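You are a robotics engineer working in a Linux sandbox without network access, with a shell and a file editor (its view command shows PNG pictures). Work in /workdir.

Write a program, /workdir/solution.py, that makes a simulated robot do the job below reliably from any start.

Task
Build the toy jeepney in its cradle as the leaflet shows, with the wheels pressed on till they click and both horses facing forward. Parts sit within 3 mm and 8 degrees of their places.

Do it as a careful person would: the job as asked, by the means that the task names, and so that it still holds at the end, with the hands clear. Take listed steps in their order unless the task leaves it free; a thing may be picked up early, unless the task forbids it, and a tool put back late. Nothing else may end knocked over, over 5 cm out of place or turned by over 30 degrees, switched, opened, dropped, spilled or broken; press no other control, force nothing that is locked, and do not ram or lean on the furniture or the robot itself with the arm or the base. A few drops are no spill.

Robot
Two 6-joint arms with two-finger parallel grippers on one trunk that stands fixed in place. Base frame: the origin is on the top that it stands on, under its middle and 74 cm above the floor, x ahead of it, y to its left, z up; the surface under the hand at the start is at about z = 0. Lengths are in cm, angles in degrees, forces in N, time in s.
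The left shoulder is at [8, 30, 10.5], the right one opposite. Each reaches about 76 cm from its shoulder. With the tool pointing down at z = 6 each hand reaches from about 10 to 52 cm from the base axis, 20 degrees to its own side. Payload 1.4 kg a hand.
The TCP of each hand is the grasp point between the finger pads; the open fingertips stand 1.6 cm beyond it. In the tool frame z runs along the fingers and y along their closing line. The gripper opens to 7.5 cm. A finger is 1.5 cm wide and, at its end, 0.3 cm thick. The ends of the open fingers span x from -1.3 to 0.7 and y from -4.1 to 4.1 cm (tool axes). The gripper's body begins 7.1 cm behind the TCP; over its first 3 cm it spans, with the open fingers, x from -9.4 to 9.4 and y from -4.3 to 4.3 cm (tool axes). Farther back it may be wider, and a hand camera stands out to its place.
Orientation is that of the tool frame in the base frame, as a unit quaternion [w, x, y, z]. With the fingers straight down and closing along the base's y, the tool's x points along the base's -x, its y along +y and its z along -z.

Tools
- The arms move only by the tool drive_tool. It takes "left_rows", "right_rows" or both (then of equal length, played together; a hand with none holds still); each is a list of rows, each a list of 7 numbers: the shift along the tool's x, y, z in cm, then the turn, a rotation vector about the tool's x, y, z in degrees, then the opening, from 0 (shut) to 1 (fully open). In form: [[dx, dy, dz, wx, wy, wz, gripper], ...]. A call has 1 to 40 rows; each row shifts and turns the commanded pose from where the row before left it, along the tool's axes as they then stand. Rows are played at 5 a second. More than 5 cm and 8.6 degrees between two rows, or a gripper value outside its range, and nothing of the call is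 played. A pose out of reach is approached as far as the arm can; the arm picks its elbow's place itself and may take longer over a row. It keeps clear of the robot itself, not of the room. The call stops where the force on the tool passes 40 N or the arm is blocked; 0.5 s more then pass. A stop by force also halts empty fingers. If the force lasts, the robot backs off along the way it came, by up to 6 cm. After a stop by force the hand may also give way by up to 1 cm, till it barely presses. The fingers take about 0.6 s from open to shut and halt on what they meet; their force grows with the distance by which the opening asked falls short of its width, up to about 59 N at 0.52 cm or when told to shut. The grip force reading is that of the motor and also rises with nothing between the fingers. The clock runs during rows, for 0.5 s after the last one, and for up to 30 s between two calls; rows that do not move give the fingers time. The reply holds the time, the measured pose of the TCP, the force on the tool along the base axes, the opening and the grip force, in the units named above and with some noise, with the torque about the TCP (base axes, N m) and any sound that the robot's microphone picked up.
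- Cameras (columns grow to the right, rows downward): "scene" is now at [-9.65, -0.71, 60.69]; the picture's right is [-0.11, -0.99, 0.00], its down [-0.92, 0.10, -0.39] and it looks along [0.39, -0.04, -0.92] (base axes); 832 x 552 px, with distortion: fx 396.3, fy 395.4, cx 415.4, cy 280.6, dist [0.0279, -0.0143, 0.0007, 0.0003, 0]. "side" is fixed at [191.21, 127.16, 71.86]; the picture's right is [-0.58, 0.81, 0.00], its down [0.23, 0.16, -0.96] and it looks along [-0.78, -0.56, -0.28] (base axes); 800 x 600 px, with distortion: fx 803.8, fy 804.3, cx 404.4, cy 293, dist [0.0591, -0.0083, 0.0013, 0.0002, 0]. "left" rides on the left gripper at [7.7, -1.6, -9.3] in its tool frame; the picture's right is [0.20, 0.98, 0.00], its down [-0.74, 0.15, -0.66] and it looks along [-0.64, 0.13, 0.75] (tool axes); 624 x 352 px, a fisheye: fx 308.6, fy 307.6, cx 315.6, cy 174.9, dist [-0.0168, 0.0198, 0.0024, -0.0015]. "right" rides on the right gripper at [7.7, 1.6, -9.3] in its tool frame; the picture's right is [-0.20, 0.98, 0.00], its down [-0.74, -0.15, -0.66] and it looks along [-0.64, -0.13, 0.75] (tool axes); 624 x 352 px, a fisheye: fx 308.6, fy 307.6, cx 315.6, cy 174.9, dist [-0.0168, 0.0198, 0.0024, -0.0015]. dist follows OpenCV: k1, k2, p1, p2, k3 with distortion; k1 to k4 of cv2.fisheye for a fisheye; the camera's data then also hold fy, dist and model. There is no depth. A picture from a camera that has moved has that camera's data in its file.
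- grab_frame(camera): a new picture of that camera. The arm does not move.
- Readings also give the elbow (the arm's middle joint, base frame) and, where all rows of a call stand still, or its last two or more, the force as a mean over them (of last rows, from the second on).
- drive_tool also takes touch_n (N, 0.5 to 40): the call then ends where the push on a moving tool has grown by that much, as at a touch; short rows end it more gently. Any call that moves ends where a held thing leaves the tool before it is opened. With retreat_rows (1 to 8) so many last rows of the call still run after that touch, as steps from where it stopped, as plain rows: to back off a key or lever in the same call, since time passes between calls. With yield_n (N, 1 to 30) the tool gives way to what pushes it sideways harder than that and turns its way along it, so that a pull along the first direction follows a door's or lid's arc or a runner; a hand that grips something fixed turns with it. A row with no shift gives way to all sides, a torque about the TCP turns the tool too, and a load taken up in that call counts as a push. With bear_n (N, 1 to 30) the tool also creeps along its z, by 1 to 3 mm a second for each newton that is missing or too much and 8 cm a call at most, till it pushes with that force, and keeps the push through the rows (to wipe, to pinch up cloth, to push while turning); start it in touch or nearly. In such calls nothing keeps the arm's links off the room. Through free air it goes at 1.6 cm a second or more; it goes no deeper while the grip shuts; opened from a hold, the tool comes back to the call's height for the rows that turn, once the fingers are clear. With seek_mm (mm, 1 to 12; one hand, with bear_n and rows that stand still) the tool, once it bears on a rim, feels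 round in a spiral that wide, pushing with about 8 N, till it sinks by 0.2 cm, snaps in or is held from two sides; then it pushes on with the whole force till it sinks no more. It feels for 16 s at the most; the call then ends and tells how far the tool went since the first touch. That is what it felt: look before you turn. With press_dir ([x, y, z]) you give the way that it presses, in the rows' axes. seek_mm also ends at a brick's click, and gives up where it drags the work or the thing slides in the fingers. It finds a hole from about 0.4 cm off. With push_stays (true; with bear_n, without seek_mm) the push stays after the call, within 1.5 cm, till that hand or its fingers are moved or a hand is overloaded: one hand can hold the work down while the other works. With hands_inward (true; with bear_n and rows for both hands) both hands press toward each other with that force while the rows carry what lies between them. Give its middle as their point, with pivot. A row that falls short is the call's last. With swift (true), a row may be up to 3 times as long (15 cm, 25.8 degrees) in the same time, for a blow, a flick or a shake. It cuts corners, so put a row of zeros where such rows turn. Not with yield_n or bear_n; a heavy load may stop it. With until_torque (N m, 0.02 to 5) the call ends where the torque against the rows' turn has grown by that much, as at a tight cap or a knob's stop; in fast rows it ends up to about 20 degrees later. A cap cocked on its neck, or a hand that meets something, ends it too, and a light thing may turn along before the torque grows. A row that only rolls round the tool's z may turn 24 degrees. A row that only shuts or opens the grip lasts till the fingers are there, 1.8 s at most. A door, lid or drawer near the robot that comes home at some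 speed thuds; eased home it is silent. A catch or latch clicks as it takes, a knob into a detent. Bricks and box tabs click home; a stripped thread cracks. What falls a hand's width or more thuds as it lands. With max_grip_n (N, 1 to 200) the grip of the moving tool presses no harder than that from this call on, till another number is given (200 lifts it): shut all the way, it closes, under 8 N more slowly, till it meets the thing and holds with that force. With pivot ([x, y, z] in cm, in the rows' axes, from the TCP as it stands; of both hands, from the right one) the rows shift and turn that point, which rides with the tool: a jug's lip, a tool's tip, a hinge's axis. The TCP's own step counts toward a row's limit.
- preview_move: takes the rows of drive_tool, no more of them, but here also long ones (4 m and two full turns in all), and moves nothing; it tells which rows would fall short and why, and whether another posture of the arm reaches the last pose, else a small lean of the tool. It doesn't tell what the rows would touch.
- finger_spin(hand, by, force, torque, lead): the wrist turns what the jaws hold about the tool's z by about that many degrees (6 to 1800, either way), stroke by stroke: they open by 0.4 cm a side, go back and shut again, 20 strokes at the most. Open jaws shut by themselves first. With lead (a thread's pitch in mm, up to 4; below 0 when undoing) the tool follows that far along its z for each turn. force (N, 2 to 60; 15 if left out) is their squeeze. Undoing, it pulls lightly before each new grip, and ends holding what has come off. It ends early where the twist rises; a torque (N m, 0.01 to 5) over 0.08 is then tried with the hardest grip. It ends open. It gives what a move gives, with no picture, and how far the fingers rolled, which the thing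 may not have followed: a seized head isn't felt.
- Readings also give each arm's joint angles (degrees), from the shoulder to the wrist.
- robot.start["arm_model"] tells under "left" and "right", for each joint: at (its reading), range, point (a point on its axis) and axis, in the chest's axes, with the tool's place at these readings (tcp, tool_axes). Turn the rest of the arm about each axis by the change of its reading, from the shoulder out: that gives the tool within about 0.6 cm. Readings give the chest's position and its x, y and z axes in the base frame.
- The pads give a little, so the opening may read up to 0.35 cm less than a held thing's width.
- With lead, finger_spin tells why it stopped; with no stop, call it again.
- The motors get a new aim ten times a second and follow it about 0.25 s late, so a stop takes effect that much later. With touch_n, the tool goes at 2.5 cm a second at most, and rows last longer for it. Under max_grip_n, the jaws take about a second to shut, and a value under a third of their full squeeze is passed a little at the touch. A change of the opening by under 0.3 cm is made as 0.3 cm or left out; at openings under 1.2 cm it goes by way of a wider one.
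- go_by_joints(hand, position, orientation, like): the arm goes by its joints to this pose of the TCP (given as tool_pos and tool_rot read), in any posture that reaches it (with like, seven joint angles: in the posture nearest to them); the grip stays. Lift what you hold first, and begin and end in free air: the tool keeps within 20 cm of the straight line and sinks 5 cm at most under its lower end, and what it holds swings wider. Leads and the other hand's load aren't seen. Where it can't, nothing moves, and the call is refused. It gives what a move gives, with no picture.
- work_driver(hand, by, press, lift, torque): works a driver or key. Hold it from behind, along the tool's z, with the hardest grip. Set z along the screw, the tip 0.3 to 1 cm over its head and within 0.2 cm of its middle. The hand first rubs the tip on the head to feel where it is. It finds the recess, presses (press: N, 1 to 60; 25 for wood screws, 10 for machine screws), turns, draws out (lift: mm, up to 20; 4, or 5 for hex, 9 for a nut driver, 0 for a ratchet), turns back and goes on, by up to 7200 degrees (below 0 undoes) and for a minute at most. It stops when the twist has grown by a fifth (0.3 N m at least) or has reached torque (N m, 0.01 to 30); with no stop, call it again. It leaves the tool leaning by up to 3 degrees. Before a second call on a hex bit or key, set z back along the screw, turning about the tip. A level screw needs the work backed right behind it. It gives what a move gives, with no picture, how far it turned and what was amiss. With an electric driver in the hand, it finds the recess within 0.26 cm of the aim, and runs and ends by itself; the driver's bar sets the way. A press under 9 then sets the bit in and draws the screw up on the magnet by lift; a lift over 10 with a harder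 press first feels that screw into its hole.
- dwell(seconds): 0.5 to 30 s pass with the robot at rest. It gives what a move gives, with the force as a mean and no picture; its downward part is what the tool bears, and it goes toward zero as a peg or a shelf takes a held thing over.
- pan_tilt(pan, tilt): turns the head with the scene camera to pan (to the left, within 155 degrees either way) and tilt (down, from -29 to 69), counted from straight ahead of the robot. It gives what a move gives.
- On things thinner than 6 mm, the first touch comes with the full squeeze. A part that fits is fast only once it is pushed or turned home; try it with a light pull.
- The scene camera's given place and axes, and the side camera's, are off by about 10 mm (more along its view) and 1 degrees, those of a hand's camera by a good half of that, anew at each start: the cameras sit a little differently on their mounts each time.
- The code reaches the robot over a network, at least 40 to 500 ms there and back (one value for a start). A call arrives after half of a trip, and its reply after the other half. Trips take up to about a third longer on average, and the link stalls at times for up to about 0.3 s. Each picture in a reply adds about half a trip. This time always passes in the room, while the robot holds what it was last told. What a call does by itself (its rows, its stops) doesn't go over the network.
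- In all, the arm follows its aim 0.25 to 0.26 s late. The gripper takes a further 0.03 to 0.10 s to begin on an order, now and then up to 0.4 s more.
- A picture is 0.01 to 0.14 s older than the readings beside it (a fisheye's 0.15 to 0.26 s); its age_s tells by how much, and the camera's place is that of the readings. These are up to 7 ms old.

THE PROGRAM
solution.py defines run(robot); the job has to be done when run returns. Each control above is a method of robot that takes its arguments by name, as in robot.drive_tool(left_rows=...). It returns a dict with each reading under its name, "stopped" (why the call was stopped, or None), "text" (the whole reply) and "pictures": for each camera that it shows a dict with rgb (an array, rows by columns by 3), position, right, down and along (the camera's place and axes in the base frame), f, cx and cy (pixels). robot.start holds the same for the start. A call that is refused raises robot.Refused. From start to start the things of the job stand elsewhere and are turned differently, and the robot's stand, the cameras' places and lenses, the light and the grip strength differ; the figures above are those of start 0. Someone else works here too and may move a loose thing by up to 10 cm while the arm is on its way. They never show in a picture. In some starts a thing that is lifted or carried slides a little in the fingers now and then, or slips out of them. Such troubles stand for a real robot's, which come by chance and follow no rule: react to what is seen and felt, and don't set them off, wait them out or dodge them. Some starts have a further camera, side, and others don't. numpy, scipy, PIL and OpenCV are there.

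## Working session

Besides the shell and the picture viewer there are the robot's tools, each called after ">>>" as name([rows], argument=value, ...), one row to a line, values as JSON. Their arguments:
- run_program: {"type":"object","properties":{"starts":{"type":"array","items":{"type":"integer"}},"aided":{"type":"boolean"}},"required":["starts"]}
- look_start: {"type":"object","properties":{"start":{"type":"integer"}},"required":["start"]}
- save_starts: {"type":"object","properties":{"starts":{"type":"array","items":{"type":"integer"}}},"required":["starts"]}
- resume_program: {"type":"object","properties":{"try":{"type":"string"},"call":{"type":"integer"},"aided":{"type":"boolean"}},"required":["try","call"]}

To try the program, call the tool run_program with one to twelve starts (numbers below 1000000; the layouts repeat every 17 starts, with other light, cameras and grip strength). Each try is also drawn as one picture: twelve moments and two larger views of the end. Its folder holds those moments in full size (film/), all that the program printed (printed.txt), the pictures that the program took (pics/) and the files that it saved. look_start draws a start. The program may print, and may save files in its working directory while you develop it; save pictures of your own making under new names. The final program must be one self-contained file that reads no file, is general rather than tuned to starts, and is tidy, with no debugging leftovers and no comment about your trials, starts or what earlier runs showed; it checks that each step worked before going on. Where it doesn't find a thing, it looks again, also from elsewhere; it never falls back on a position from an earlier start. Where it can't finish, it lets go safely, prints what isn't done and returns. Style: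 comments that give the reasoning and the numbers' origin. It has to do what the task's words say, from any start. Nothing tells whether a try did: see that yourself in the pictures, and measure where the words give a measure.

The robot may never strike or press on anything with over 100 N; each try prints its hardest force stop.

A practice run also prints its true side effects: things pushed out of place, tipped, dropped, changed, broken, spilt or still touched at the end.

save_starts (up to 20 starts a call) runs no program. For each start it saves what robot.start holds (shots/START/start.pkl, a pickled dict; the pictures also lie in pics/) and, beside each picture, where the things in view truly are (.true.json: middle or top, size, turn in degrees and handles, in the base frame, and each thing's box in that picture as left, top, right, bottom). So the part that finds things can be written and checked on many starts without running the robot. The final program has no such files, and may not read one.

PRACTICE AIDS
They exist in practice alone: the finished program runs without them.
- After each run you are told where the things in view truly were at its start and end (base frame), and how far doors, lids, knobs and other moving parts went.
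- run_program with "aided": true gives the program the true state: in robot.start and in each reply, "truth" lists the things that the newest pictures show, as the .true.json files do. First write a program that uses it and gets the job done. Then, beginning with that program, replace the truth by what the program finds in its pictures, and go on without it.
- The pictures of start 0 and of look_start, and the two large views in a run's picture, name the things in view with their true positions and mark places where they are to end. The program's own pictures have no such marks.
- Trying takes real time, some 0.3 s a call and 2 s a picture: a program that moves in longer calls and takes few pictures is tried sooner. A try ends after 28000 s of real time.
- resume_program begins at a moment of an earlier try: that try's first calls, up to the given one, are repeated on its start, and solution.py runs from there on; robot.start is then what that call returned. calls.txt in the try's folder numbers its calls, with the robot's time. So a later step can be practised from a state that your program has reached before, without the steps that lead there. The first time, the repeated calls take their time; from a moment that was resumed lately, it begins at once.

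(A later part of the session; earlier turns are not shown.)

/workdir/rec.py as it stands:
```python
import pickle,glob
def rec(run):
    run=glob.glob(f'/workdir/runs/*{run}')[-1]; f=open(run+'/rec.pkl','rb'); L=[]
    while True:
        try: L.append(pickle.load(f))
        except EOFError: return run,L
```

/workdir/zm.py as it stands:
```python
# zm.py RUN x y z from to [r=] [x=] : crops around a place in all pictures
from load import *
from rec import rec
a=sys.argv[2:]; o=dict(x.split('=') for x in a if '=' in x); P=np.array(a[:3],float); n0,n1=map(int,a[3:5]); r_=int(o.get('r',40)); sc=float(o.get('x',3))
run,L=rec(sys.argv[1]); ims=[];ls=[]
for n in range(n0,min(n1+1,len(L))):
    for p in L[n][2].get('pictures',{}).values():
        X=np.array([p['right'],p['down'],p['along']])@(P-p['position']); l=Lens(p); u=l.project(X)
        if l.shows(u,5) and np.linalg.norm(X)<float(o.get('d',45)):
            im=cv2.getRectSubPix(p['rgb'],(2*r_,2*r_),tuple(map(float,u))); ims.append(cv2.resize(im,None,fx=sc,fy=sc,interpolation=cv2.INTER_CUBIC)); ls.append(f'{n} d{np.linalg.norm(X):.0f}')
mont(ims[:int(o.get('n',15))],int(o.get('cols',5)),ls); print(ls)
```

```bash
cd /workdir && cat src/f_world.py
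```

```text
# ----------------------------------------------------------------------------------------------
# The world: which things there are, finding them in pictures, and following them.
# ----------------------------------------------------------------------------------------------
Shot = collections.namedtuple("Shot", "hand q width view")

KEY_COLOUR = {"leaflet": PAPER, "chassis": BLACK, "left board": WOOD, "right board": WOOD, "roof": BLUE,
              "bonnet": RED, "bench": GREEN, "sign": CREAM, "wheel": BLACK, "panel": YELLOW, "windscreen": RED,
              "horse": GLINT}
HALF_TURN = flat(0, 0, np.pi)
LOOK_ALIKE_TURNED = ("bench", "sign", "panel", "windscreen")     # by that half turn
ON_TABLE = spread((2, 2, 0.03), (0.2, 0.2, 12))
PROPPED = spread((0, 0, 0.6), (8, 8, 0))        # the further doubt about a part that lies on others
MODEL_ERROR = np.diag(spread(0.015, 0.1) ** 2)      # what no number of pictures averages out
SIZE_ERROR = 0.04       # cm; blur swells or shrinks an outline, which passes for a change of distance
NUDGED = [spread((0.25, 0.25, 0.1), (1, 1, 2)), spread((1, 1, 0.3), (3, 3, 10))]
SLID = [spread((0.3, 0.02, 0.3), (0.5, 6, 0.5)), spread((0.8, 0.05, 0.8), (2, 20, 2))]
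GOOD_SCORE = 0.35
# Plain shapes fit on scraps of other things, so they have to fit better to count as found.
SCORE_TO_FIND = collections.defaultdict(lambda: 0.42, sign=0.62, bench=0.5, leaflet=0.55)


def quaternion_pose(reading, name):
    return pose(Rotation.from_quat(np.roll(reading[name + "_tool_rot"], -1)).as_matrix(), reading[name + "_tool_pos"])


class World:
    def __init__(self, start):
        self.belief, self.things, self.hands, self.fenced_off = Belief(), [], {}, []
        for name in ("left", "right"):
            hand = self.hands[name] = Hand(self.belief, start["arm_model"][name])
            picture = start["pictures"][name]
            axes = Rotation.from_matrix(np.c_[picture["right"], picture["down"], picture["along"]]).as_matrix()
            hand.name, hand.tints = name, []
            View(picture, hand.tints)
            hand.camera = Thing(self.belief, "camera")
            hand.camera.put(hand, inv(quaternion_pose(start, name)) @ pose(axes, picture["position"]), spread(0.5, 0.6))
        self.fixtures = [(POLE, np.eye(4))] + [(FOOT, shift(hand.links.foot)) for hand in self.hands.values()]

    def add(self, kind):
        self.things.append(Thing(self.belief, kind))
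        return self.things[-1]

    def bodies(self, without=()):
        return self.fixtures + [(t.shape, t.pose) for t in self.things if t.known and t not in without]

    def obstacles(self, without=()):
        """A thing that is lost may well be about where it was, so that place is shunned too."""
        things = [t for t in self.things if t.placed and not any(link in without for link in t.chain)]
        return self.fixtures + self.fenced_off + [(t.shape, t.pose) for t in things]

    @contextlib.contextmanager
    def fence(self, bodies):
        """For a while, these count as obstacles too."""
        self.fenced_off = bodies
        try:
            yield
        finally:
            self.fenced_off = []

    def on_table(self, places, margin):
        """The table surely spans the outline round all that stands on it."""
        corners = np.vstack([apply(T, shape.skin) for shape, T in self.bodies()])
        outline = cv2.convexHull(corners[corners[:, 2] < 1.5, :2].astype(np.float32))
        return np.array([cv2.pointPolygonTest(outline, (float(x), float(y)), True) > margin for x, y, _ in places])

    def scene(self, hand, without=()):
        """All that the hand's camera may see, in its frame."""
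        to_camera, mount = inv(hand.camera.pose), inv(hand.camera.local)
        own = [(SLIDES, mount)] + [(hand.shape, mount)] * (hand not in without)
        return own + [(shape, to_camera @ T) for shape, T in self.bodies(without)]

    def match(self, shot, thing, more_doubt=0):
        shot.hand.stand_at(shot.q, shot.width)
        T, rows = self.belief.between(shot.hand.camera, thing)
        cov = self.belief.doubt(rows) + MODEL_ERROR + more_doubt
        sight = (thing.shape.centre - inv(T)[:3, 3]) * SIZE_ERROR / thing.shape.radius
        cov[:3, :3] += np.outer(sight, sight)
        scene = [(thing.shape, T)] + self.scene(shot.hand, [thing])
        match = Match(shot.view, scene, cov)
        match.rows, match.cov, match.scene = rows, cov, scene
        return match

    def track(self, shot, thing, match=None):
        """Corrects the belief by this picture. True if the thing is where it should be, False if
        it is not, None if the picture can't tell."""
        match = match or self.match(shot, thing)
        found = bool(match.score > GOOD_SCORE and match.surprise < 6)
        trace("track", self, shot, thing, match, found)
        if found:
            self.belief.learn(match.rows, match.cov, match.step, match.info)
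            return True
        # A board that has been moved still covers most of its old place; its long edges decide.
        if thing in self.hands.values() or not match.length:
            return None
        gone = match.length > 250 if thing.kind.endswith("board") else presence(shot.view, match.scene) < 0.5
        return False if gone else None

    def follow(self, shot, thing):
        """Tracks a thing that may have been nudged, or may have slid in the fingers. It takes a good
        view to make out that the chassis has moved in its cradle."""
        match = self.match(shot, thing)
        if match.length > 250 * (thing.kind == "chassis") and (match.score < 0.55 or match.surprise > 4):
            sigmas = SLID if isinstance(thing.holder, Hand) else NUDGED
            if thing.holder is None:        # on the table it stays level, and the cradle has little play
                sigmas = [sigma * (1, 1, 0, 0, 0, 1) for sigma in sigmas[:1 if thing.kind == "chassis" else 2]]
            other, sigma = max(((self.match(shot, thing, thing.noise(sigma)), sigma) for sigma in sigmas), key=lambda pair: pair[0].amount)
            if other.score > max(0.45, match.score + (0.12 if match.surprise < 4 else -0.02)) and other.amount > 0.9 * match.amount:
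                thing.loosen(sigma)
                match = None
        return self.track(shot, thing, match)

    def clearness(self, shot, thing):
        """The length (px) of the thing's edges that the picture should show."""
        shot.hand.stand_at(shot.q, shot.width)
        scene = [(thing.shape, inv(shot.hand.camera.pose) @ thing.pose)] + self.scene(shot.hand, [thing])
        return Edges(shot.view, scene, 3, most=60).length

    def track_in(self, shots, thing):
        """Tracks a thing through the clearest of these pictures."""
        for shot in sorted(shots, key=lambda shot: -self.clearness(shot, thing))[:4]:
            self.track(shot, thing)

    def read_sign(self, shot, sign):
        """Whether the sign's word can be read; if it stands on its head, the belief is set right."""
        shot.hand.stand_at(shot.q, shot.width)
        upright, inverted = lettering(shot.view, inv(shot.hand.camera.pose) @ sign.pose)
        legible = max(upright, inverted) > 0.62 and abs(upright - inverted) > 0.1
        trace("read", upright, inverted)
        if legible and inverted > upright:
            sign.turn(pose(rot([np.pi, 0, 0]), 2 * sign.shape.centre))
        return legible

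    def blobs(self, shot, thing):
        """Patches of the thing's colour that nothing known accounts for: (merit, place on the table)."""
        hand, view, stride = shot.hand, shot.view, 2
        hand.stand_at(shot.q, shot.width)
        camera, classes = hand.camera.pose, view.classes[0][::stride, ::stride]
        colour = KEY_COLOUR[thing.kind]
        mask = classes[..., colour] > 150
        if colour in (YELLOW, CREAM):
            mask &= classes[..., colour] > classes[..., WOOD]
        pixels = np.c_[columns, rows] * stride
        rays = view.rays(pixels)
        down = -(rays @ camera[2, :3])
        distance = (camera[2, 3] - thing.shape.centre[2]) / np.maximum(down, 1e-3)
        places = apply(camera, rays * distance[:, None])
        keep = np.flatnonzero(view.shows(pixels) & (np.linalg.norm(places[:, :2] - (25, 20), axis=1) < 85))
        expected = cast(self.scene(hand, [thing]), rays[keep])[2]
        taken = keep[(expected != TABLE) & ((expected != WOOD) | (colour in (WOOD, GLINT)))]
        known = np.zeros(mask.shape, np.uint8)      # with a rim, since known things are a little off
        known[rows[taken], columns[taken]] = 1
        keep = keep[cv2.dilate(known, np.ones((3, 3)))[rows[keep], columns[keep]] == 0]
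        mask = np.zeros(mask.shape, np.uint8)
        mask[rows[keep], columns[keep]] = 1
        labels = cv2.connectedComponents(cv2.dilate(mask, np.ones((3, 3))))[1][rows[keep], columns[keep]]
        area = np.sort(thing.shape.hi.max(0) - thing.shape.lo.min(0))[1:].prod()
        area /= 6 if thing.kind == "panel" else 1       # little more than its rail is yellow
        for label in np.flatnonzero(np.bincount(labels) > 5):
            i = keep[labels == label]
            share = (distance[i] ** 2).sum() * (stride / view.focal[0]) ** 2 / area
            if 0.08 < share < 2.5:
                yield np.sqrt(len(i)) * min(share, 0.8, 0.8 / share), np.median(places[i, :2], axis=0)

    def let_down(self, thing, T):
        """How a part would rest on the things that are there, if on a bare table it had the pose T."""
        skin, middle = apply(T, thing.shape.skin), apply(T, thing.shape.centre)
        floor = heights(self.bodies([thing]), skin)
        if (floor < skin[:, 2] + 0.1).all():
            return T
        levers = np.c_[np.ones(len(skin)), (skin - middle)[:, :2]]
        rise, *slope = linprog((1, 0, 0), -levers, skin[:, 2] - floor, bounds=[(None, None), (-0.8, 0.8), (-0.8, 0.8)]).x
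        return shift(middle + rise * UP) @ pose(rot([slope[1], -slope[0], 0])) @ shift(-middle) @ T

    def fit_at(self, shot, thing, shape, place, rests):
        """The best match for a thing whose colour shows at `place`, and that lies in one of these
        ways, turned anyhow. A part that has been lost may have come down on other things."""
        shot.hand.stand_at(shot.q, shot.width)
        others, rng, tries = self.scene(shot.hand, [thing]), np.random.default_rng(0), []
        (camera, by_camera), loose = shot.hand.camera.locate(), max(0.8, shape.radius / 5)
        eye, spot = camera[:3, 3], np.r_[place, thing.shape.centre[2]]
        coloured = 5.2 * UP if thing.kind == "panel" else thing.shape.centre

        def behind(point, height):      # the point at that height on the same line of sight
            return eye + (point - eye) * (eye[2] - height) / (eye[2] - point[2])

        def lay(on_table):
            for _ in range(3):
                T = self.let_down(thing, on_table) if thing.placed and thing.kind in FACES else on_table
                step = shift(behind(spot, apply(T, coloured)[2]) - apply(T, coloured))
                propped, on_table = T is not on_table, step @ on_table
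            return step @ T, propped
        for rest in rests:
            half_turn, turned = thing.kind in LOOK_ALIKE_TURNED and rest[2, 2] > 0.9, []
            for yaw in np.arange(0, 180 if half_turn else 360, 30) * DEG:
                T, propped = lay(flat(*place, yaw) @ rest)
                own = adjoint(pose(T[:3, :3].T))
                cov = own @ np.diag((spread((loose, loose, 0.1), (1, 1, 12)) + propped * PROPPED) ** 2) @ own.T
                cov += self.belief.doubt(adjoint(inv(T) @ camera) @ by_camera)
                step, merit, _ = rough_step(shot.view, [(shape, inv(camera) @ T)] + others, cov, rng)
                turned.append((merit, inv(camera) @ T @ twist(step), cov, rest, propped))
            tries += sorted(turned, key=lambda t: -t[0])[:4]
        matches = []
        for _, T, cov, rest, propped in tries:
            match = Match(shot.view, [(shape, T)] + others, cov / 3)
            T = camera @ match.pose
            middle = behind(apply(T, shape.centre), apply(rest, shape.centre)[2])
            match.shot, match.propped = shot, propped
            match.lying = T if propped else flat(*middle[:2], yaw_of(T @ inv(rest))) @ rest
            matches.append(match)
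        return max(matches, key=lambda match: match.evidence)

    def fit_horse(self, shots, place):
        """The score (a correlation) and the pose of the horse that best explains these pictures of a
        place on the table. Its edges hardly show there, so its faces are compared."""
        moves = np.array([(x, y, 0) for x in range(-18, 19) for y in range(-18, 19) if np.hypot(x, y) <= 18])     # mm
        pictures, best = [], (0, None)
        for shot in shots:
            shot.hand.stand_at(shot.q, shot.width)
            camera = shot.hand.camera.pose
            points, axes = window(camera[:3, 3], place, 48)
            seen = apply(inv(camera), points)
            pixels = shot.view.project(seen)
            bare = (cast(self.scene(shot.hand), unit(seen).reshape(-1, 3))[1] < 0).reshape(97, 97) & shot.view.shows(pixels)
            bare = minimum_filter(bare, 9)
            red, green, blue = np.moveaxis(np.log(shot.view.colours(pixels) + 10), -1, 0)
            looks = np.dstack([3 * green - 1.5 * (red + blue), green])
            looks = np.clip(looks - np.median(looks[bare] if bare.any() else 0, axis=0), -0.6, 0.3) * bare[..., None]
            pictures.append((camera[:3, 3], sharpened(looks), *np.rint(moves @ axes.T + 18).astype(int).T))
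        for turn, yaw in itertools.product([(0, 0, 0), *TUMBLED["horse"]], np.arange(0, 360, 10) * DEG):
            T, scores = flat(*place[:2], yaw) @ resting("horse", turn), 0
            for eye, picture, columns, rows in pictures:
                alike = cv2.matchTemplate(picture, mirror_image(SHAPES["horse"], T, eye, place), cv2.TM_CCORR_NORMED)
                alike = 0.2 * alike + 0.8 * cv2.dilate(alike, np.ones((7, 7)))      # the cameras may be 3 mm off
                scores = scores + alike[rows, columns] / len(pictures)
            if scores.max() > best[0]:
                best = scores.max(), shift(moves[scores.argmax()] / 10) @ T
        trace("horse", self, shots, place, best)
        return best

    def find(self, thing, shots, rests, shape=None, where=None):
        """Searches the pictures for a thing that lies on the table, at places that `where` allows.
        Gives the score of the find, or 0."""
        thing.lost = True
        blobs = [(merit, k, place) for k, shot in enumerate(shots) for merit, place in self.blobs(shot, thing)
                 if where is None or where(place)]
        matches = []
        for _, k, place in sorted(blobs, key=lambda blob: -blob[0])[:8]:
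            matches.append(self.fit_at(shots[k], thing, shape or thing.shape, place, rests))
            trace("fit", self, shots[k], thing, matches[-1], place)
            if sum(match.score > 0.5 for match in matches) > 1:
                break
        matches = [match for match in matches if match.score > SCORE_TO_FIND[thing.kind] and match.evidence > 1]
        best = max(matches, key=lambda match: match.evidence, default=None)
        if best is None:
            return 0
        thing.put(None, best.lying, ON_TABLE + best.propped * PROPPED)
        thing.found_loose = True
        best.shot.hand.stand_at(best.shot.q, best.shot.width)
        T, rows = self.belief.between(best.shot.hand.camera, thing)
        cov, info = self.belief.doubt(rows) + MODEL_ERROR, best.info / 4
        step = np.linalg.solve(np.linalg.inv(cov) + info, info @ untwist(inv(T) @ best.pose))
        self.belief.learn(rows, cov, step, info)
        return best.score
```

```bash
cd /workdir && export OMP_NUM_THREADS=1 && python zm.py 019_start157 41.9 9.8 1.8 0 130 r=45 x=2.6 n=15 && cp v/m.jpg v/a.jpg && python zm.py 019_start157 45.7 8.8 0.7 133 630 r=45 x=2.6 n=25 d=50 && cp v/m.jpg v/b.jpg; sed -n 47,62p runs/019_start157/log.txt | cut -c1-220
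```

```text
['26 d24', '28 d33', '30 d30', '57 d29', '62 d33', '106 d26', '108 d24', '112 d23', '114 d20', '116 d20', '123 d23', '125 d18', '127 d16']
['133 d15', '135 d15', '141 d20', '143 d29', '146 d37', '156 d22', '158 d21', '166 d24', '180 d33', '186 d35', '188 d34', '190 d31', '193 d30', '198 d30', '200 d23', '202 d22', '209 d25', '235 d41', '239 d42', '241 d37', '243 d36', '253 d38', '255 d33', '257 d36', '259 d25', '261 d42', '267 d25', '273 d42', '280 d36', '297 d48', '305 d39', '311 d35', '313 d36', '317 d26', '338 d36', '340 d37', '342 d41', '344 d47', '348 d27', '352 d36', '354 d24', '360 d36', '362 d46', '374 d38', '376 d39', '380 d36', '383 d34', '388 d33', '390 d25', '392 d24', '400 d24', '410 d27', '412 d31', '418 d30', '420 d28', '424 d26', '426 d28', '428 d26', '435 d29', '437 d31', '439 d46', '441 d45', '445 d44', '447 d27', '449 d25', '456 d28', '458 d35', '460 d34', '462 d31', '468 d43', '470 d41', '472 d40', '478 d28', '480 d26', '487 d29', '491 d39', '493 d33', '499 d31', '501 d25', '507 d30', '510 d36', '521 d34', '523 d44', '525 d44', '535 d37', '539 d46', '547 d48', '549 d34', '559 d39', '561 d28', '565 d32', '567 d43', '569 d28', '571 d34', '575 d33', '577 d38', '587 d40', '593 d34', '595 d28', '599 d48', '601 d26', '605 d26', '609 d40', '615 d36', '619 d42']
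  27   65.7   3.8m l rows 8  lag -0.03 -0.32 0.04 | 0.4 0.1 -0.1 F 3 -4 1 w 7.51  
  28   65.7   3.9m   look hand 0.73/0.4/817, right board 0.79/1.7/437, roof 0.45/1.9/102 
  28   65.7   4.0m   fit sign 29 11 154 0.00/-0.0
  28   65.7   4.0m   fit sign 42 2 152 0.76/3.7
  28   65.7   4.0m   fit sign 31 -2 63 1.00/7.2
  29   70.5   4.3m l rows 14  lag -0.14 0.07 0.04 | 0.1 -0.0 0.1 F 4 -3 0 w 7.51  
  30   70.5   4.3m   look hand 0.76/0.3/835, chassis 0.52/1.5/946, right board 0.74/1.6/534, roof 0.60/2.7/452 || true 6.6 -8.4 1.8 yaw -13 err 0.57 -13.92 -1.49
  30   70.5   4.3m   fit sign 31 10 151 0.00/-0.0
  30   70.5   4.3m   fit sign 42 9 111 0.66/3.5
  30   70.5   4.3m   fit sign 36 5 -106 0.00/-0.0
  30   70.5   4.4m   fit sign 41 1 130 0.57/3.3
  30   70.5   4.4m    read
  30   70.5   4.4m    read
  31   77.4   4.7m l rows 19  lag 0.00 -0.07 0.23 | -0.2 -0.0 -0.2 F -2 1 1 w 7.51  
  32   77.4   4.8m   look sign 0.68/1.4/75, hand 0.79/0.2/829, chassis 0.67/0.9/875, left board 0.74/2.1/670, bench 0.86/0.9/190 
  32   77.4   4.8m   fit sign 62 37 32 0.00/-0.0
```

View /workdir/v/a.jpg

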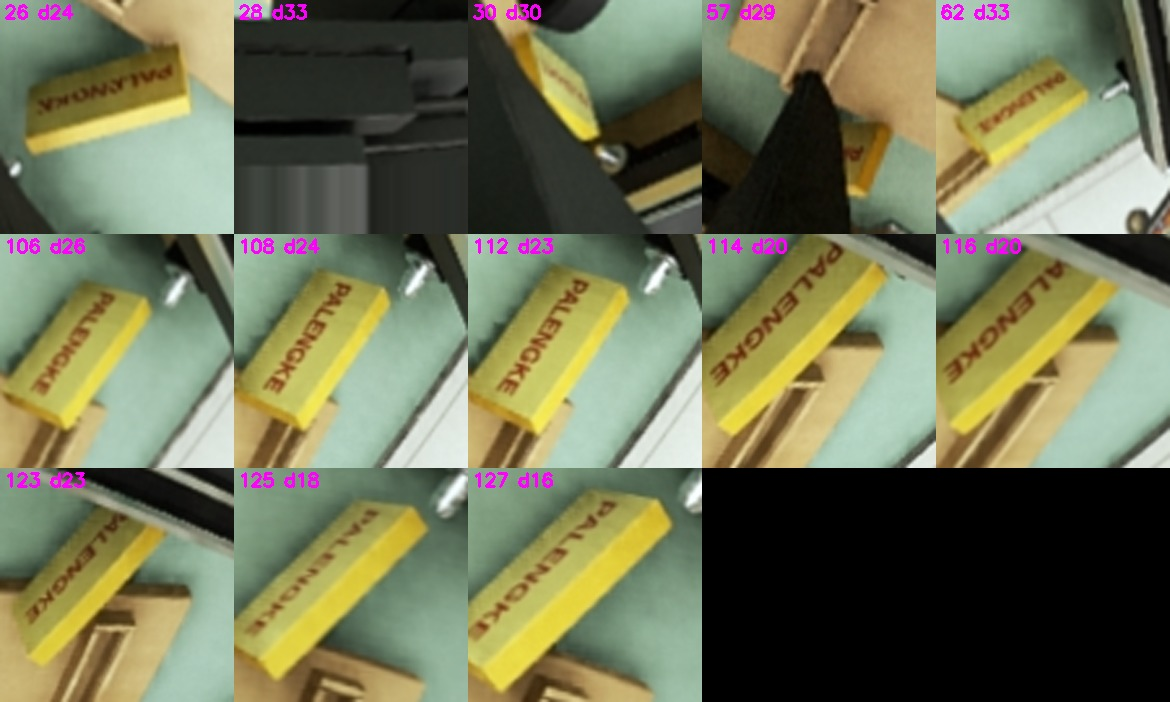

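View /workdir/v/b.jpg

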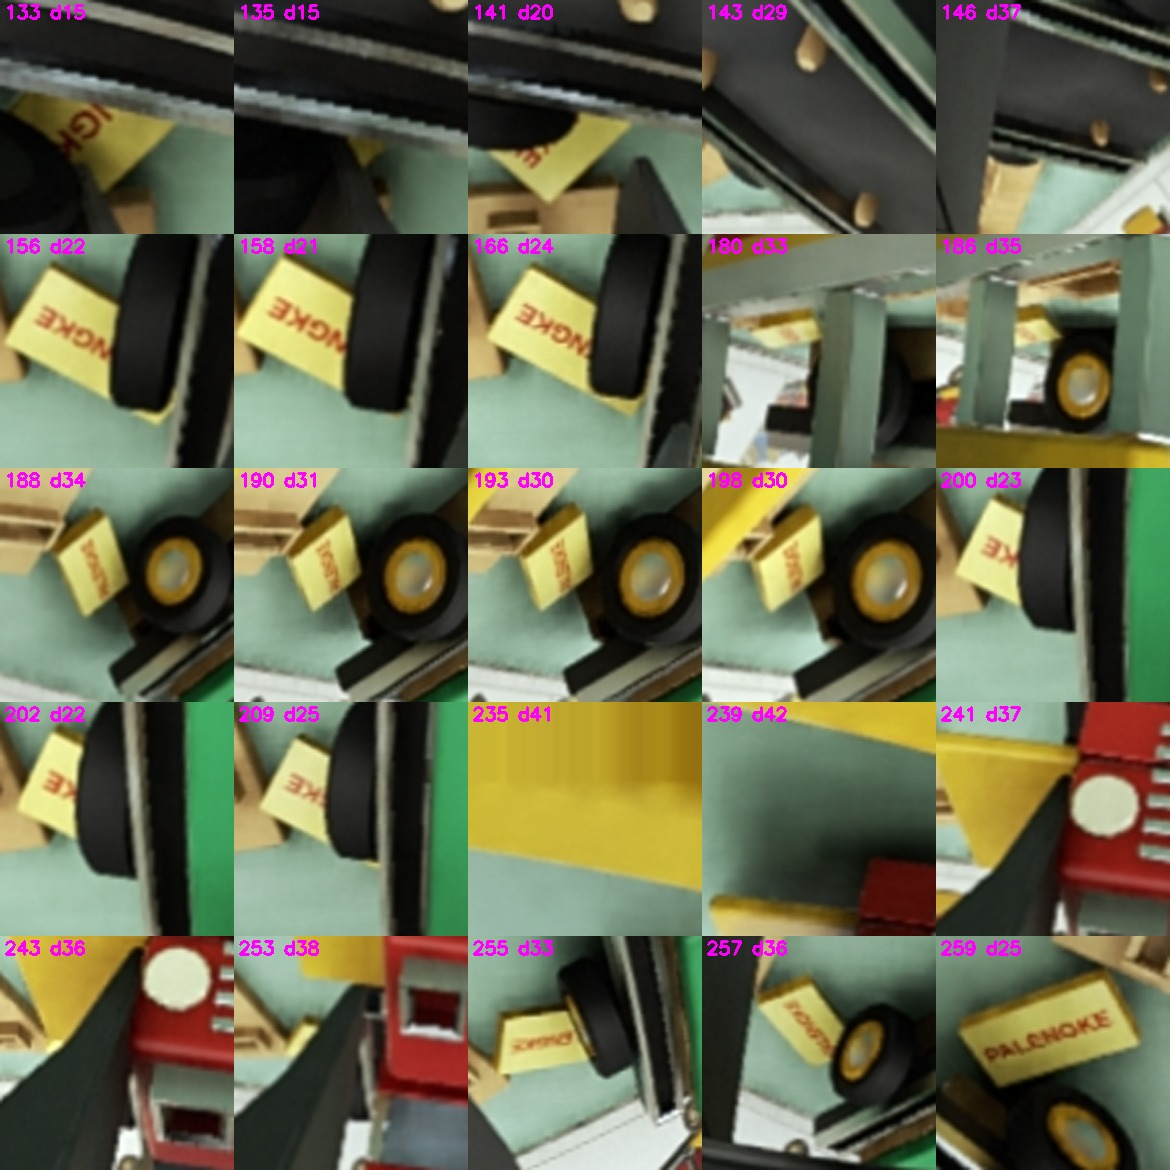

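```bash
cd /workdir && cat replay.py dumps.py looks.py load.py | cut -c1-240; cat src/c_vision.py
```

```text
# SRC=src_NNN python replay.py RUN n1 n2 .. : replays a recorded run from the nearest checkpoint, dumps (builder, shot, things) at the looks of these calls
import os,sys; os.environ['OMP_NUM_THREADS']=os.environ['OPENBLAS_NUM_THREADS']='1'
import devrun,load
from devrun import *
name=sys.argv[1]; want=sorted(map(int,sys.argv[2:])); d=glob.glob(f'/workdir/runs/*{name}')[-1]
def records():
    f=open(d+'/rec.pkl','rb')
    while True:
        try: yield pickle.load(f)
        except EOFError: return
class Done(BaseException): pass
class Replay:
    class Refused(Exception): pass
    def __init__(s): s.it=records(); s.start=next(s.it)[2]; s.n=0; s.truth=s.start.get('truth',[])
    def skip(s,n):
        while s.n<n: r=next(s.it)[2]; s.n+=1; s.truth=r.get('truth',s.truth)
    def __getattr__(s,k):
        if k.startswith('__'): raise AttributeError(k)
        def call(**a):
            if s.n>=want[-1]: raise Done
            kk,aa,r=next(s.it); s.n+=1; s.truth=r.get('truth',s.truth)
            if kk!=k or any(np.shape(a[x])!=np.shape(aa.get(x)) for x in a): print('DIVERGED at',s.n,kk,k); raise Done
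            return r
        return call
R=Replay(); os.makedirs('/tmp/rp',exist_ok=True)
def hook(what,*a):
    if what=='look' and R.n in want:
        B=a[0]
        for arm in B.arms.values(): arm.robot=None
        pickle.dump((B,a[1],a[2],R.truth),open(f'/tmp/rp/{name}_{R.n}.pkl','wb')); print('dumped',R.n)
        for arm in B.arms.values(): arm.robot=R
TR['hook']=hook; Space.route=devrun._route
cks=[(int(l.split()[3]),int(l.split()[1])) for l in open(d+'/log.txt') if l.startswith('CHECKPOINT')]
cks=[c for c in cks if c[0]<want[0]]
try:
    if not cks: load.run(R)
    n,k0=max(cks); B,_=pickle.load(open(f'{d}/ck_{k0}.pkl','rb')); R.skip(n)
    for arm in B.arms.values(): arm.robot=R
    parts=list(B.seats)
    for k in range(k0,14):
        if k==8:
            for small in parts[-3:]: B.fetch_early(small)
        B.mount(parts[k])
    B.make_good(parts[6:])
except (Done,Defeat): pass
from load import *
def dump(name,run='018'):
    s,n=name.split('_'); return pickle.load(open(f'/tmp/rp/{run}_start{s}_{n}.pkl','rb'))
def ck(name,k,run='018'): return pickle.load(open(f'/workdir/runs/{run}_start{name}/ck_{k}.pkl','rb'))[0]
from load import *
def view_of(path):
    im,lens,scene=pickle.load(open(path,'rb')); v=View.__new__(View); v.__dict__.update(lens.__dict__); v.image=im.astype(np.float32); v.classes={0:colour_classes(v.image)}
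    return v,scene
def kind_of(solids):
    for k,s in SHAPES.items():
        if len(s.solids)==len(solids) and np.allclose(s.solids[0][0].shape,solids[0][0].shape) and np.allclose(s.solids[0][0],solids[0][0],atol=.02): return k
def scene_of(scene): return [(SHAPES[kind_of(s)] if kind_of(s) else Shape(s),T) for s,T in scene],[kind_of(s) for s,T in scene]
import glob,pickle,time,os,sys
TR={'print':False,'log':[]}
def trace(what,*a):
    if 'hook' in TR: TR['hook'](what,*a)
for f in sorted(glob.glob('/workdir/'+os.environ.get('SRC','src')+'/*.py')): exec(compile(open(f).read(),f,'exec'))
np.set_printoptions(precision=2,suppress=True,linewidth=170)
from mont import mont
def draw(world,shot,scale=1,crop=None,gam=.8,scene=None):
    if scene is None:
        shot.hand.stand_at(shot.q,shot.width); scene=world.scene(shot.hand)
    im=cv2.resize((255*np.clip(shot.view.image/255.,0,1)**gam).astype(np.uint8),None,fx=scale,fy=scale,interpolation=cv2.INTER_CUBIC)
    for j in range(len(scene)):
        e=Edges(shot.view,[scene[j]]+scene[:j]+scene[j+1:],3/scale,2000)
        q=np.rint((e.pixels+.5)*scale-.5).astype(int); im[q[:,1],q[:,0]]=(255,0,255)
    if crop: x,y,w,h=[int(c*scale) for c in crop]; im=im[y:y+h,x:x+w]
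    return im
NAMES={'jeepney chassis':'chassis','jeepney leaflet':'leaflet','toy roof':'roof','toy bonnet':'bonnet','toy bench':'bench','route sign':'sign','parts board':'board','toy wheel':'wheel','side panel':'panel','toy horse':'horse','windscreen':'
def survey(s):
    start=pickle.load(open(f'/workdir/shots/{s%17}/start.pkl','rb'))
    _,L=pickle.load(open(sorted(glob.glob(f'/workdir/runs/00[678]_start{s}/log.pkl'))[-1],'rb'))
    tr={}
    for h,r,g in L:
        for t in g['truth']: tr[NAMES.get(t['name']),tuple(t['centre'])]=t
    W=World(start); shots=[]
    for h,r,g in L:
        H=W.hands[h]; shots.append(Shot(H,H.links.inverse(quaternion_pose(r,h))[0][0],r[h+'_width'],View(g['pictures'][h])))
    return W,shots,tr
def true_world(s):
    """World with true poses"""
    import lay
    start=pickle.load(open(f'/workdir/shots/{s}/start.pkl','rb')); tr={}
    for t in lay.things(s): tr[NAMES.get(t['name']),tuple(t['centre'])]=t
    for f in glob.glob(f'/workdir/runs/00[467]_start{s}/log.pkl'):
        L=pickle.load(open(f,'rb'))
        for x in (L[1] if isinstance(L,tuple) else L):
            for t in x[-1].get('truth',[]): tr[NAMES.get(t['name']),tuple(t['centre'])]=t
    W=World(start); z=spread(.01,.01)
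    for h,H in W.hands.items(): H.stand_at(np.radians([0,-20,90,80,0,0]),7.5)
    g=lambda k:[t for (kk,_),t in tr.items() if kk==k]
    t=g('chassis')[0]; C=flat(*t['centre'][:2],t['yaw']*DEG); W.add('chassis').put(None,C,z)
    for t in g('panel'):
        side=1 if apply(inv(C),t['centre'])[1]>0 else -1
        b=W.add('left board' if side>0 else 'right board'); b.put(None,flat(*t['centre'][:2],t['yaw']*DEG)@shift(4,-4*side,0),z)
        for k,T,_ in board_slots(side)[:5 if side>0 else 4]: W.add(k).put(b,T,z)
    for t in g('leaflet')[:1]: W.add('leaflet').put(None,flat(*t['centre'][:2],(t['yaw']+90)*DEG),z)
    if not g('leaflet'): W.add('leaflet').put(None,C@shift(28,-2,0),z)
    for k in ('bench','bonnet','roof','sign'):
        for t in g(k): W.add(k).put(None,flat(*t['centre'][:2],t['yaw']*DEG,.8*(k=='sign' and s==5)),z)
    return W
_wi=World.__init__
def _wi2(s,start):
    _wi(s,start)
    for n,h in s.hands.items(): h.lens=Lens(start['pictures'][n])
World.__init__=_wi2
_vi=View.__init__
View.__init__=lambda s,p,t=None:_vi(s,p,[] if t is None else t)


# ----------------------------------------------------------------------------------------------
# Pictures. A thing's pose is found by laying the edges of its shape on those in a hand camera's
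# picture. A "scene" is a list of (shape, pose in the camera's frame), the thing sought first.
# ----------------------------------------------------------------------------------------------
QUARTER_TURN = np.array([[0.0, 1], [-1, 0]])
IMAGE_CIRCLE = 325      # px; the fisheye's picture is black outside this radius
TABLE_TINT = np.array([0.895, 1, 0.905])     # the pale green of the table, with no colour cast


def ramp(x, zero, one):
    return np.clip((x - zero) / (one - zero), 0, 1)


def colour_classes(image):
    """How well each pixel suits each colour class, for a picture with the table at 200."""
    image = cv2.GaussianBlur(image, (0, 0), 0.6) + 4
    hue, sat, val = cv2.split(cv2.cvtColor(image, cv2.COLOR_RGB2HSV))

    def near(centre, inner, outer):
        return ramp(np.abs((hue - centre + 180) % 360 - 180), outer, inner)
    dark = ramp(val, 135, 85) * ramp(sat * val, 32, 18)
    classes = {TABLE: near(120, 45, 70) * ramp(sat, 0.5, 0.35) * ramp(val, 45, 90),
               BLACK: dark, FINGER: dark, LIGHT: 1 - dark, ANY: np.full_like(val, 0.5),
               CHROME: 0.25 + 0.45 * ramp(val, 60, 130) * ramp(sat, 0.5, 0.25),
               WOOD: np.maximum(near(34, 7, 16) * ramp(sat, 0.22, 0.38) * ramp(val, 25, 50) * ramp(sat, 0.95, 0.75),
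                                near(40, 16, 26) * ramp(sat, 0.35, 0.5) * ramp(val, 12, 24) * ramp(val, 70, 50)),   # in the shade
               RED: near(2, 12, 22) * ramp(sat, 0.25, 0.45) * ramp(val, 25, 50),
               YELLOW: near(44, 9, 16) * ramp(sat, 0.3, 0.55) * ramp(val, 35, 70),
               DECAL: near(22, 28, 36) * ramp(sat, 0.45, 0.7) * ramp(val, 25, 50),
               BLUE: near(222, 20, 35) * ramp(sat, 0.15, 0.35) * ramp(val, 15, 35),
               GREEN: near(135, 25, 40) * ramp(sat, 0.3, 0.48) * ramp(val, 10, 24),
               PAPER: near(30, 45, 70) * ramp(sat, 0.36, 0.26) * ramp(val, 85, 120)}
    # The sign is yellow, but its face pales under the lamps and turns olive in the shade.
    # Blurred edges of wood give thin stripes of such colours too.
    faded = np.maximum(near(49, 7, 14) * ramp(sat, 0.1, 0.16) * ramp(val, 150, 200),
                       near(56, 9, 17) * ramp(sat, 0.28, 0.42) * ramp(val, 35, 70))
    classes[CREAM] = np.maximum(classes[YELLOW], cv2.morphologyEx(faded, cv2.MORPH_OPEN, np.ones((3, 3))))
    # Chrome on the table mirrors the table. It shows only by differing from the table round it.
    weight = classes[TABLE][..., None] ** 4 + np.float32(1e-3)
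    around = cv2.blur(image * weight, (65, 65)) / cv2.blur(weight, (65, 65))[..., None]
    odd = 0.85 * ramp(np.linalg.norm(image - around, axis=2) / np.linalg.norm(around, axis=2), 0.08, 0.2)
    classes[GLINT], classes[BARE] = 0.15 + odd, classes[TABLE] * (1 - odd)
    return (255 * np.stack([classes[c] for c in sorted(classes)], -1)).astype(np.uint8)


class Lens:
    def __init__(self, picture):
        self.size = np.array(picture["rgb"].shape[1::-1])
        self.focal, self.centre = np.array([picture["f"], picture["fy"]]), np.array([picture["cx"], picture["cy"]])
        self.stretch = np.r_[np.asarray(picture["dist"])[::-1], 1]

    def project(self, P):
        r = np.hypot(P[..., 0], P[..., 1]) + 1e-9
        angle = np.arctan2(r, P[..., 2])
        return (angle * np.polyval(self.stretch, angle ** 2) / r)[..., None] * P[..., :2] * self.focal + self.centre

    def rays(self, pixels):
        u = (pixels - self.centre) / self.focal
        angle = r = np.linalg.norm(u, axis=-1) + 1e-9
        for _ in range(3):
            angle = r / np.polyval(self.stretch, angle ** 2)
        return np.concatenate([u * (np.sin(angle) / r)[..., None], np.cos(angle)[..., None]], -1)

    def shows(self, pixels, margin=5):
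        return ((pixels > margin) & (pixels < self.size - 1 - margin)).all(-1) & \
               (np.linalg.norm(pixels - self.centre, axis=-1) < IMAGE_CIRCLE + 5 - margin)

    def flow(self, T, P):
        """How the pixels of a body's points P move with a small step of its pose T."""
        seen = apply(T, P)
        shifts = np.stack([self.project(seen + 1e-3 * axis) - self.project(seen) for axis in T[:3, :3].T], -1) * 1e3
        return np.concatenate([shifts, np.cross(P[:, None], shifts)], -1)


class View(Lens):
    """A picture whose colour cast and exposure have been set right by the table. A camera keeps its
    cast, so `tints` gathers the table's colour in all its pictures."""

    def __init__(self, picture, tints):
        super().__init__(picture)
        spots = cv2.GaussianBlur(picture["rgb"], (0, 0), 2)[::4, ::4].reshape(-1, 3) + 1.0
        pixels = np.stack(np.meshgrid(*(np.arange(0, n, 4) for n in self.size)), -1).reshape(-1, 2)
        rays = self.rays(pixels) @ np.array([picture["right"], picture["down"], picture["along"]])
        x, y, _ = (picture["position"] + rays * picture["position"][2] / np.maximum(-rays[:, 2:], 1e-3)).T
        # Right in front of the robot, what is pale and lit is table or paper; the table is greener.
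        pale = spots[(abs(x - 25) < 20) & (abs(y) < 45) & (spots.min(1) > 0.7 * spots.max(1)) & (abs(spots[:, 1] - 170) < 80)]
        if len(pale) > 1000:
            lit = (pale / pale[:, 1:2])[pale[:, 1] >= np.percentile(pale[:, 1], 40)]
            tints.append(np.median(lit[lit.sum(1) <= np.median(lit.sum(1))], axis=0))
        balance = TABLE_TINT / np.median(tints or [TABLE_TINT], axis=0)
        red, green, blue = (spots * balance).T
        table = green[(green > 1.03 * np.maximum(red, blue)) & (green < 1.3 * red) & (green > 70)]
        gain = np.clip(200 / np.percentile(table, 80), 0.75, 1.35) if len(table) > 100 else 1
        self.image = (picture["rgb"] * gain * balance).astype(np.float32)
        self.classes = {0: colour_classes(self.image)}

    def suits(self, pixels, colours, blur=0):
        if blur not in self.classes:
            self.classes[blur] = cv2.blur(self.classes[0], (2 * blur + 1, 2 * blur + 1))
        x, y = np.moveaxis(np.clip(pixels + 0.5, 0, self.size - 1).astype(int), -1, 0)
        return self.classes[blur][y, x, colours] / np.float32(255)

    def colours(self, pixels):
        return cv2.remap(self.image, pixels.astype(np.float32), None, cv2.INTER_LINEAR,
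                         borderMode=cv2.BORDER_REPLICATE)


def cast(scene, rays):
    """For each ray: distance, index in the scene, colour class and normal of what it meets."""
    n = len(rays)
    depth, who, colour, normal = np.full(n, 1e3), np.full(n, -1), np.full(n, TABLE), np.zeros((n, 3))
    for index, (shape, T) in enumerate(scene):
        centre = apply(T, shape.centre)
        along = rays @ centre
        i = np.flatnonzero((centre @ centre - along ** 2 < shape.radius ** 2) & (along > -shape.radius))
        if len(i):
            d, face = shape.cast(inv(T)[:3, 3], rays[i] @ T[:3, :3])
            nearer = d < depth[i]
            i, face = i[nearer], face[nearer]
            depth[i], who[i], colour[i] = d[nearer], index, shape.colour[face]
            normal[i] = shape.normal[face] @ T[:3, :3].T
    return depth, who, colour, normal


def heights(bodies, places):
    """How high the bodies stand at these places, as seen from far above."""
    sky = places.mean(0) + 900 * UP
    rays = unit(places - sky)
    return np.maximum(sky[2] + cast([(shape, shift(-sky) @ T) for shape, T in bodies], rays)[0] * rays[:, 2], 0)


class Edges:
    """Points on the edges of a scene's first thing that should show, about `gap` pixels apart."""

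    def __init__(self, lens, scene, gap, most=400):
        shape, T = scene[0]
        facing = shape.normal @ inv(T)[:3, 3] > shape.offset
        one, other = facing[shape.face1], facing[shape.face2]
        shown = np.where(shape.smooth, one != other, one | other)
        A, B = apply(T, shape.a[shown]), apply(T, shape.b[shown])
        ends = np.r_[0, np.cumsum(np.linalg.norm(unit(A) - unit(B), axis=1) * lens.focal[0])]
        gap = max(gap, ends[-1] / (3 * most))
        marks = np.arange(gap / 2, ends[-1], gap)
        k = np.searchsorted(ends, marks) - 1
        P = A[k] + (B - A)[k] * ((marks - ends[k]) / np.diff(ends)[k])[:, None]
        pixels = lens.project(P)
        normal = unit(lens.project(P + 0.01 * unit(B - A)[k]) - pixels) @ QUARTER_TURN
        keep = lens.shows(pixels) & (P[:, 2] > 1)
        P, pixels, normal = P[keep], pixels[keep], normal[keep]

        # Rays just either side tell whether an edge is hidden, and which colours meet at it.
        def beside(offset):
            hits = cast(scene, lens.rays(np.vstack([pixels - offset * normal, pixels + offset * normal])))
            return (h.reshape(2, len(pixels), *h.shape[1:]) for h in hits)
        depth, who, colour, face = beside(0.7)
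        distance = np.linalg.norm(P, axis=1)
        slack = 0.2 + distance / 200
        own = (who == 0) & (np.abs(depth - distance) < slack)
        step = (colour[0] != colour[1]) | ((face[0] * face[1]).sum(1) < 0.8) | (np.ptp(depth, axis=0) > 2 * slack)
        keep = own.any(0) & (depth.min(0) > distance - slack) & step
        self.points, pixels, normal, colour = apply(inv(T), P[keep]), pixels[keep], normal[keep], colour[:, keep]

        # Creases may not show at all, thin stripes blur and chrome takes any colour: they count less.
        _, _, farther, _ = beside(2.5)
        self.plain = colour[0] != colour[1]
        broad = (farther == colour).all(0) & ~np.isin(colour, (CHROME, ANY)).any(0)
        self.trust = np.where(self.plain, np.where(broad, 1, 0.35), 0.12)
        self.length = self.trust.sum() * gap
        colour[(colour == TABLE) & (colour[::-1] == FINGER)] = LIGHT    # the room may be behind a finger
        if (shape.colour == CHROME).all():
            glints = (colour == CHROME) & (colour[::-1] == TABLE)
            colour[glints], colour[glints[::-1]] = GLINT, BARE
        self.pixels, self.normal, self.colour = pixels, normal, colour
        self.flow = lens.flow(T, self.points)
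        self.across = np.einsum("na,nak->nk", self.normal, self.flow)

    def doubt(self, cov):
        """How far (px) the edges may be off for this covariance of the pose."""
        return np.sqrt(np.einsum("nak,kl,nal->", self.flow, cov, self.flow) / len(self.flow))

    def find(self, view, reach):
        """For each point, the offset (px) and quality (0..1) of the best edge within `reach`."""
        offsets = np.arange(-reach - 1.5, reach + 1.6, 0.5)
        line = self.pixels[:, None] + offsets[:, None] * self.normal[:, None]
        profile = sum(view.colours(line + side * (self.normal @ QUARTER_TURN)[:, None]) for side in (-1.5, 0, 1.5)) / 3
        change = profile[:, 4:] - profile[:, :-4] + profile[:, 3:-1] - profile[:, 1:-3]
        strength = np.linalg.norm(change, axis=2) / 1.5
        before, here, after = strength[:, :-2], strength[:, 1:-1], strength[:, 2:]
        offsets, line = offsets[3:-3], line[:, 3:-3]
        peak = offsets + 0.25 * (before - after) / np.minimum(before - 2 * here + after, -1e-6)
        quality = ((here >= before) & (here > after)) / (1 + ((10 + 0.06 * profile[:, 3:-3].mean(2)) / (here + 1e-6)) ** 2)

        # The right colours have to lie on the right sides, and black is darker than all else.
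        (aa, ab), (ba, bb) = [[view.suits(line + side * self.normal[:, None], colour[:, None])
                               for side in (-2, 2)] for colour in self.colour]
        quality *= (0.1 + np.sqrt(aa * bb)) * np.where(aa - ab + bb - ba < -0.1, 0.1, 1)
        dark = np.isin(self.colour, (BLACK, FINGER)).astype(int)
        quality *= np.where((dark[0] - dark[1])[:, None] * change[:, 1:-1].sum(2) < 0, 0.1, 1)
        best = np.arange(len(line)), (quality * np.exp(-(offsets / reach) ** 2)).argmax(1)
        return np.clip(peak[best], -reach, reach), quality[best]


def presence(view, scene):
    """The share of the first thing's pixels that look more like it than like what is behind it.
    This needs no sharp edges. It is a half if too little shows to tell: chrome takes any colour,
    unless it has bare table all round, and in the hand's shadow all colours may be as dark as black."""
    shape, T = scene[0]
    P = apply(T, shape.centre + (shape.hi.max(0) - shape.centre) * np.random.default_rng(0).uniform(-0.9, 0.9, (400, 3)))
    P = P[view.shows(view.project(P)) & (P[:, 2] > 1)]
    (_, who, own, _), behind = cast(scene, unit(P)), cast(scene[1:], unit(P))[2]
    if len(P) < 60:
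        return 0.5
    if (shape.colour == CHROME).all() and np.sum(behind[who == 0] == TABLE) > 0.8 * np.sum(who == 0):
        own[own == CHROME] = GLINT
    pixels = view.project(P)
    telling = (view.colours(pixels[None])[0].max(1) > 35) | (own == BLACK) | np.isin(behind, (BLACK, FINGER))
    use = (who == 0) & (own != behind) & ~np.isin(own, (CHROME, ANY)) & telling
    rival = view.suits(pixels, np.where(behind == TABLE, BARE, behind))
    return np.mean((view.suits(pixels, own) > np.maximum(rival - 0.1, 0.3))[use]) if use.sum() >= 60 else 0.5


def lettering(view, T):
    """How well the face of a sign at T shows its word upright, and how well upside down.
    The word is 4.4 by 0.65 cm and is compared at 20 px a cm."""
    ink = cv2.putText(np.zeros((60, 400), np.uint8), "PALENGKE", (8, 52), cv2.FONT_HERSHEY_SIMPLEX, 2, 255, 8)
    x, y, w, h = cv2.boundingRect(ink)
    word = np.pad(cv2.resize(ink[y:y + h, x:x + w], (88, 13), interpolation=cv2.INTER_AREA), 3)
    word, face = cv2.GaussianBlur(word.astype(np.float32), (0, 0), 1.2), np.sign(inv(T)[0, 3])
    grid = np.stack(np.meshgrid(face * np.arange(-52, 53), np.arange(40, 11, -1)), -1) / 20
    dark = -view.colours(view.project(apply(T, np.insert(grid, 0, 0.33 * face, axis=2))))[..., 1]
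    return [cv2.matchTemplate(np.rot90(dark, k).copy(), word, cv2.TM_CCOEFF_NORMED).max() for k in (0, 2)]


def window(eye, place, mm):
    """Points 1 mm apart round a place, square to the line of sight, and the axes of that grid."""
    across = unit(np.cross(place - eye, UP))
    axes = np.array([across, np.cross(unit(place - eye), across)])
    return place + np.stack(np.meshgrid(*[np.arange(-mm, mm + 1) / 10] * 2), -1) @ axes, axes


def sharpened(image):
    """Takes out what changes gently, as shadows and glare do."""
    return cv2.GaussianBlur(np.float32(image), (0, 0), 0.7) - cv2.GaussianBlur(np.float32(image), (0, 0), 6)


def mirror_image(shape, T, eye, place):
    """By how much a chrome thing is greener and brighter than the table, as logarithms. Its faces
    mirror the table (darker), the walls (grey) or the ceiling (white)."""
    rays = unit(window(eye, place, 30)[0] - eye).reshape(-1, 3)
    _, who, _, normal = cast([(shape, shift(-eye) @ T)], rays)
    rise = rays[:, 2] - 2 * (rays * normal).sum(1) * normal[:, 2]
    looks = np.c_[np.interp(rise, (-0.25, 0.05), (0.06, -0.45)), np.interp(rise, (0.1, 0.6), (-0.3, 0.2))]
    return sharpened((looks * (who == 0)[:, None]).reshape(61, 61, 2))


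def rough_step(view, scene, cov, rng):
    """Searches within `cov` for the step that best brings the colours to their sides of the edges.
    Gives the step, its merit (0..1) and the width (px) of the edges that were used."""
    edges = Edges(view, scene, 3, most=130)
    use = edges.plain
    if use.sum() < 6:
        return np.zeros(6), 0, 0
    pixels, normal, flow, (inner, outer) = edges.pixels[use], edges.normal[use], edges.flow[use], edges.colour[:, use]
    blur = int(np.clip(min(edges.doubt(cov) / 3, pixels.std(0).mean() / 5), 1, 5))
    mean, spread, stiffness = np.zeros(6), 2 * cov, np.linalg.inv(cov)
    for count in (400, 150, 150, 150, 150):
        steps = np.vstack([mean, mean + rng.standard_normal((count, 6)) @ np.linalg.cholesky(spread).T])
        moved = pixels + (steps @ flow.reshape(-1, 6).T).reshape(len(steps), -1, 2)
        merit = (view.suits(moved - (blur + 0.5) * normal, inner, blur) *
                 view.suits(moved + (blur + 0.5) * normal, outer, blur)) @ edges.trust[use] / edges.trust[use].sum()
        best = steps[np.argsort(0.001 * ((steps @ stiffness) * steps).sum(1) - merit)[:20]]
        mean, spread = best.mean(0), 0.8 * np.cov(best.T) + 0.2 * spread
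    return best[0], merit.max(), blur


class Match:
    """The pose of a scene's first thing, which is expected there within the covariance `cov`."""
    LEAST = 10          # edge points needed to say anything
    EDGE_ERROR = 0.6    # px; neighbouring points share their errors, so at most 40 count in full

    def __init__(self, view, scene, cov):
        (shape, start), others = scene[0], scene[1:]
        self.pose, self.score, self.length = start, 0, 0
        edges = Edges(view, scene, 3)
        if len(edges.pixels) < self.LEAST:
            return
        doubt, rng, scale = edges.doubt(cov), np.random.default_rng(0), 1
        if edges.length < 15 + 4 * doubt:       # a scrap of a thing fits in too many places
            return
        while doubt * scale > 2.5:
            step, _, blur = rough_step(view, [(shape, self.pose)] + others, cov * scale ** 2, rng)
            self.pose, scale = self.pose @ twist(step), min(scale / 3, 1.5 * blur / doubt)

        # Rounded edges and errors of the shapes come to about 0.5 mm, which is a pixel at 14 cm.
        stiffness = np.linalg.inv(cov)
        coarse = np.clip(14 / np.median(np.linalg.norm(apply(start, edges.points), axis=1)), 1, 2)
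        for reach in coarse * np.array((5, 3.5, 2.5) if doubt > 1.2 else (3.5, 2.5)):
            if self.pose is not start:
                edges = Edges(view, [(shape, self.pose)] + others, 3)
            if len(edges.pixels) < self.LEAST:
                return
            offset, quality = edges.find(view, reach)
            weight = quality * np.sqrt(edges.trust)
            weight *= min(1, 40 / (weight.sum() + 1e-9)) / (coarse * self.EDGE_ERROR) ** 2
            so_far, step = untwist(inv(start) @ self.pose), np.zeros(6)
            for _ in range(5):
                robust = weight / (1 + (3 * (offset - edges.across @ step) / reach) ** 2) ** 2
                self.info = (edges.across.T * robust) @ edges.across
                step = np.linalg.solve(self.info + stiffness, edges.across.T @ (robust * offset) - stiffness @ so_far)
            self.pose = self.pose @ twist(step)
        fits = quality * np.exp(-((offset - edges.across @ step) / coarse) ** 2 / 2)
        self.step = untwist(inv(start) @ self.pose)
        self.surprise = np.sqrt(self.step @ stiffness @ self.step)      # in standard deviations
        self.score = np.average(fits, weights=edges.trust)
        self.length = edges.length

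    @property
    def evidence(self):
        """Edges that are laid anywhere on a busy picture score up to about 0.25."""
        return (self.score - 0.25) * np.sqrt(self.length)

    @property
    def amount(self):
        """How much of the picture it explains. A wrong pose may score well by hiding most of its edges."""
        return (self.score - 0.25) * self.length
```

```bash
cd /workdir && export OMP_NUM_THREADS=1 OPENBLAS_NUM_THREADS=1 && (SRC=src_019 timeout 500 python replay.py 019_start157 26 30 62 106 & SRC=src_019 timeout 500 python replay.py 019_start157 255 257 259 ; wait) 2>&1 | tail -12; grep -n " 259 \| 257 \| 255 " runs/019_start157/log.txt | cut -c1-170
```

```text
dumped 255
dumped 257
dumped 259
dumped 26
dumped 30
dumped 62
dumped 106
379: 255  487.8  33.5m   look hand 0.83/0.5/798, bonnet 0.73/1.4/471, chassis 0.45/0.9/356, windscreen 0.69/1.8/219, wheel 0.47/1.1/121, right board 0.69/1.2/442 
380: 255  487.8  33.5m   fit sign 21 14 -30 0.36/1.5
381: 255  487.8  33.5m   fit sign 43 9 107 0.54/3.0
382: 255  487.8  33.5m   fit sign 26 7 60 0.46/2.8
383: 255  487.8  33.5m   fit sign 43 7 123 0.33/0.7
385: 257  494.1  33.8m   look hand 0.74/0.5/776, chassis 0.42/1.6/392, wheel 0.51/1.0/180, right board 0.76/0.5/525, roof 0.78/0.6/370 
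386: 257  494.1  33.8m   fit sign 25 14 69 0.37/1.4
387: 257  494.1  33.8m   fit sign 48 42 159 0.83/2.8
388: 257  494.1  33.8m   fit sign 45 10 -67 0.79/4.7
390: 259  500.1  34.1m   look sign 0.81/0.2/73, hand 0.73/0.6/823, chassis 0.55/1.2/591, bench 0.73/0.9/389, bench 0.73/1.4/429, wheel 0.49/1.2/321, sign 0.56/1.8/193, ri
391: 259  500.1  34.1m   fit sign 46 8 73 0.43/2.5
392: 259  500.1  34.1m   fit sign 41 0 150 0.00/-0.0
```

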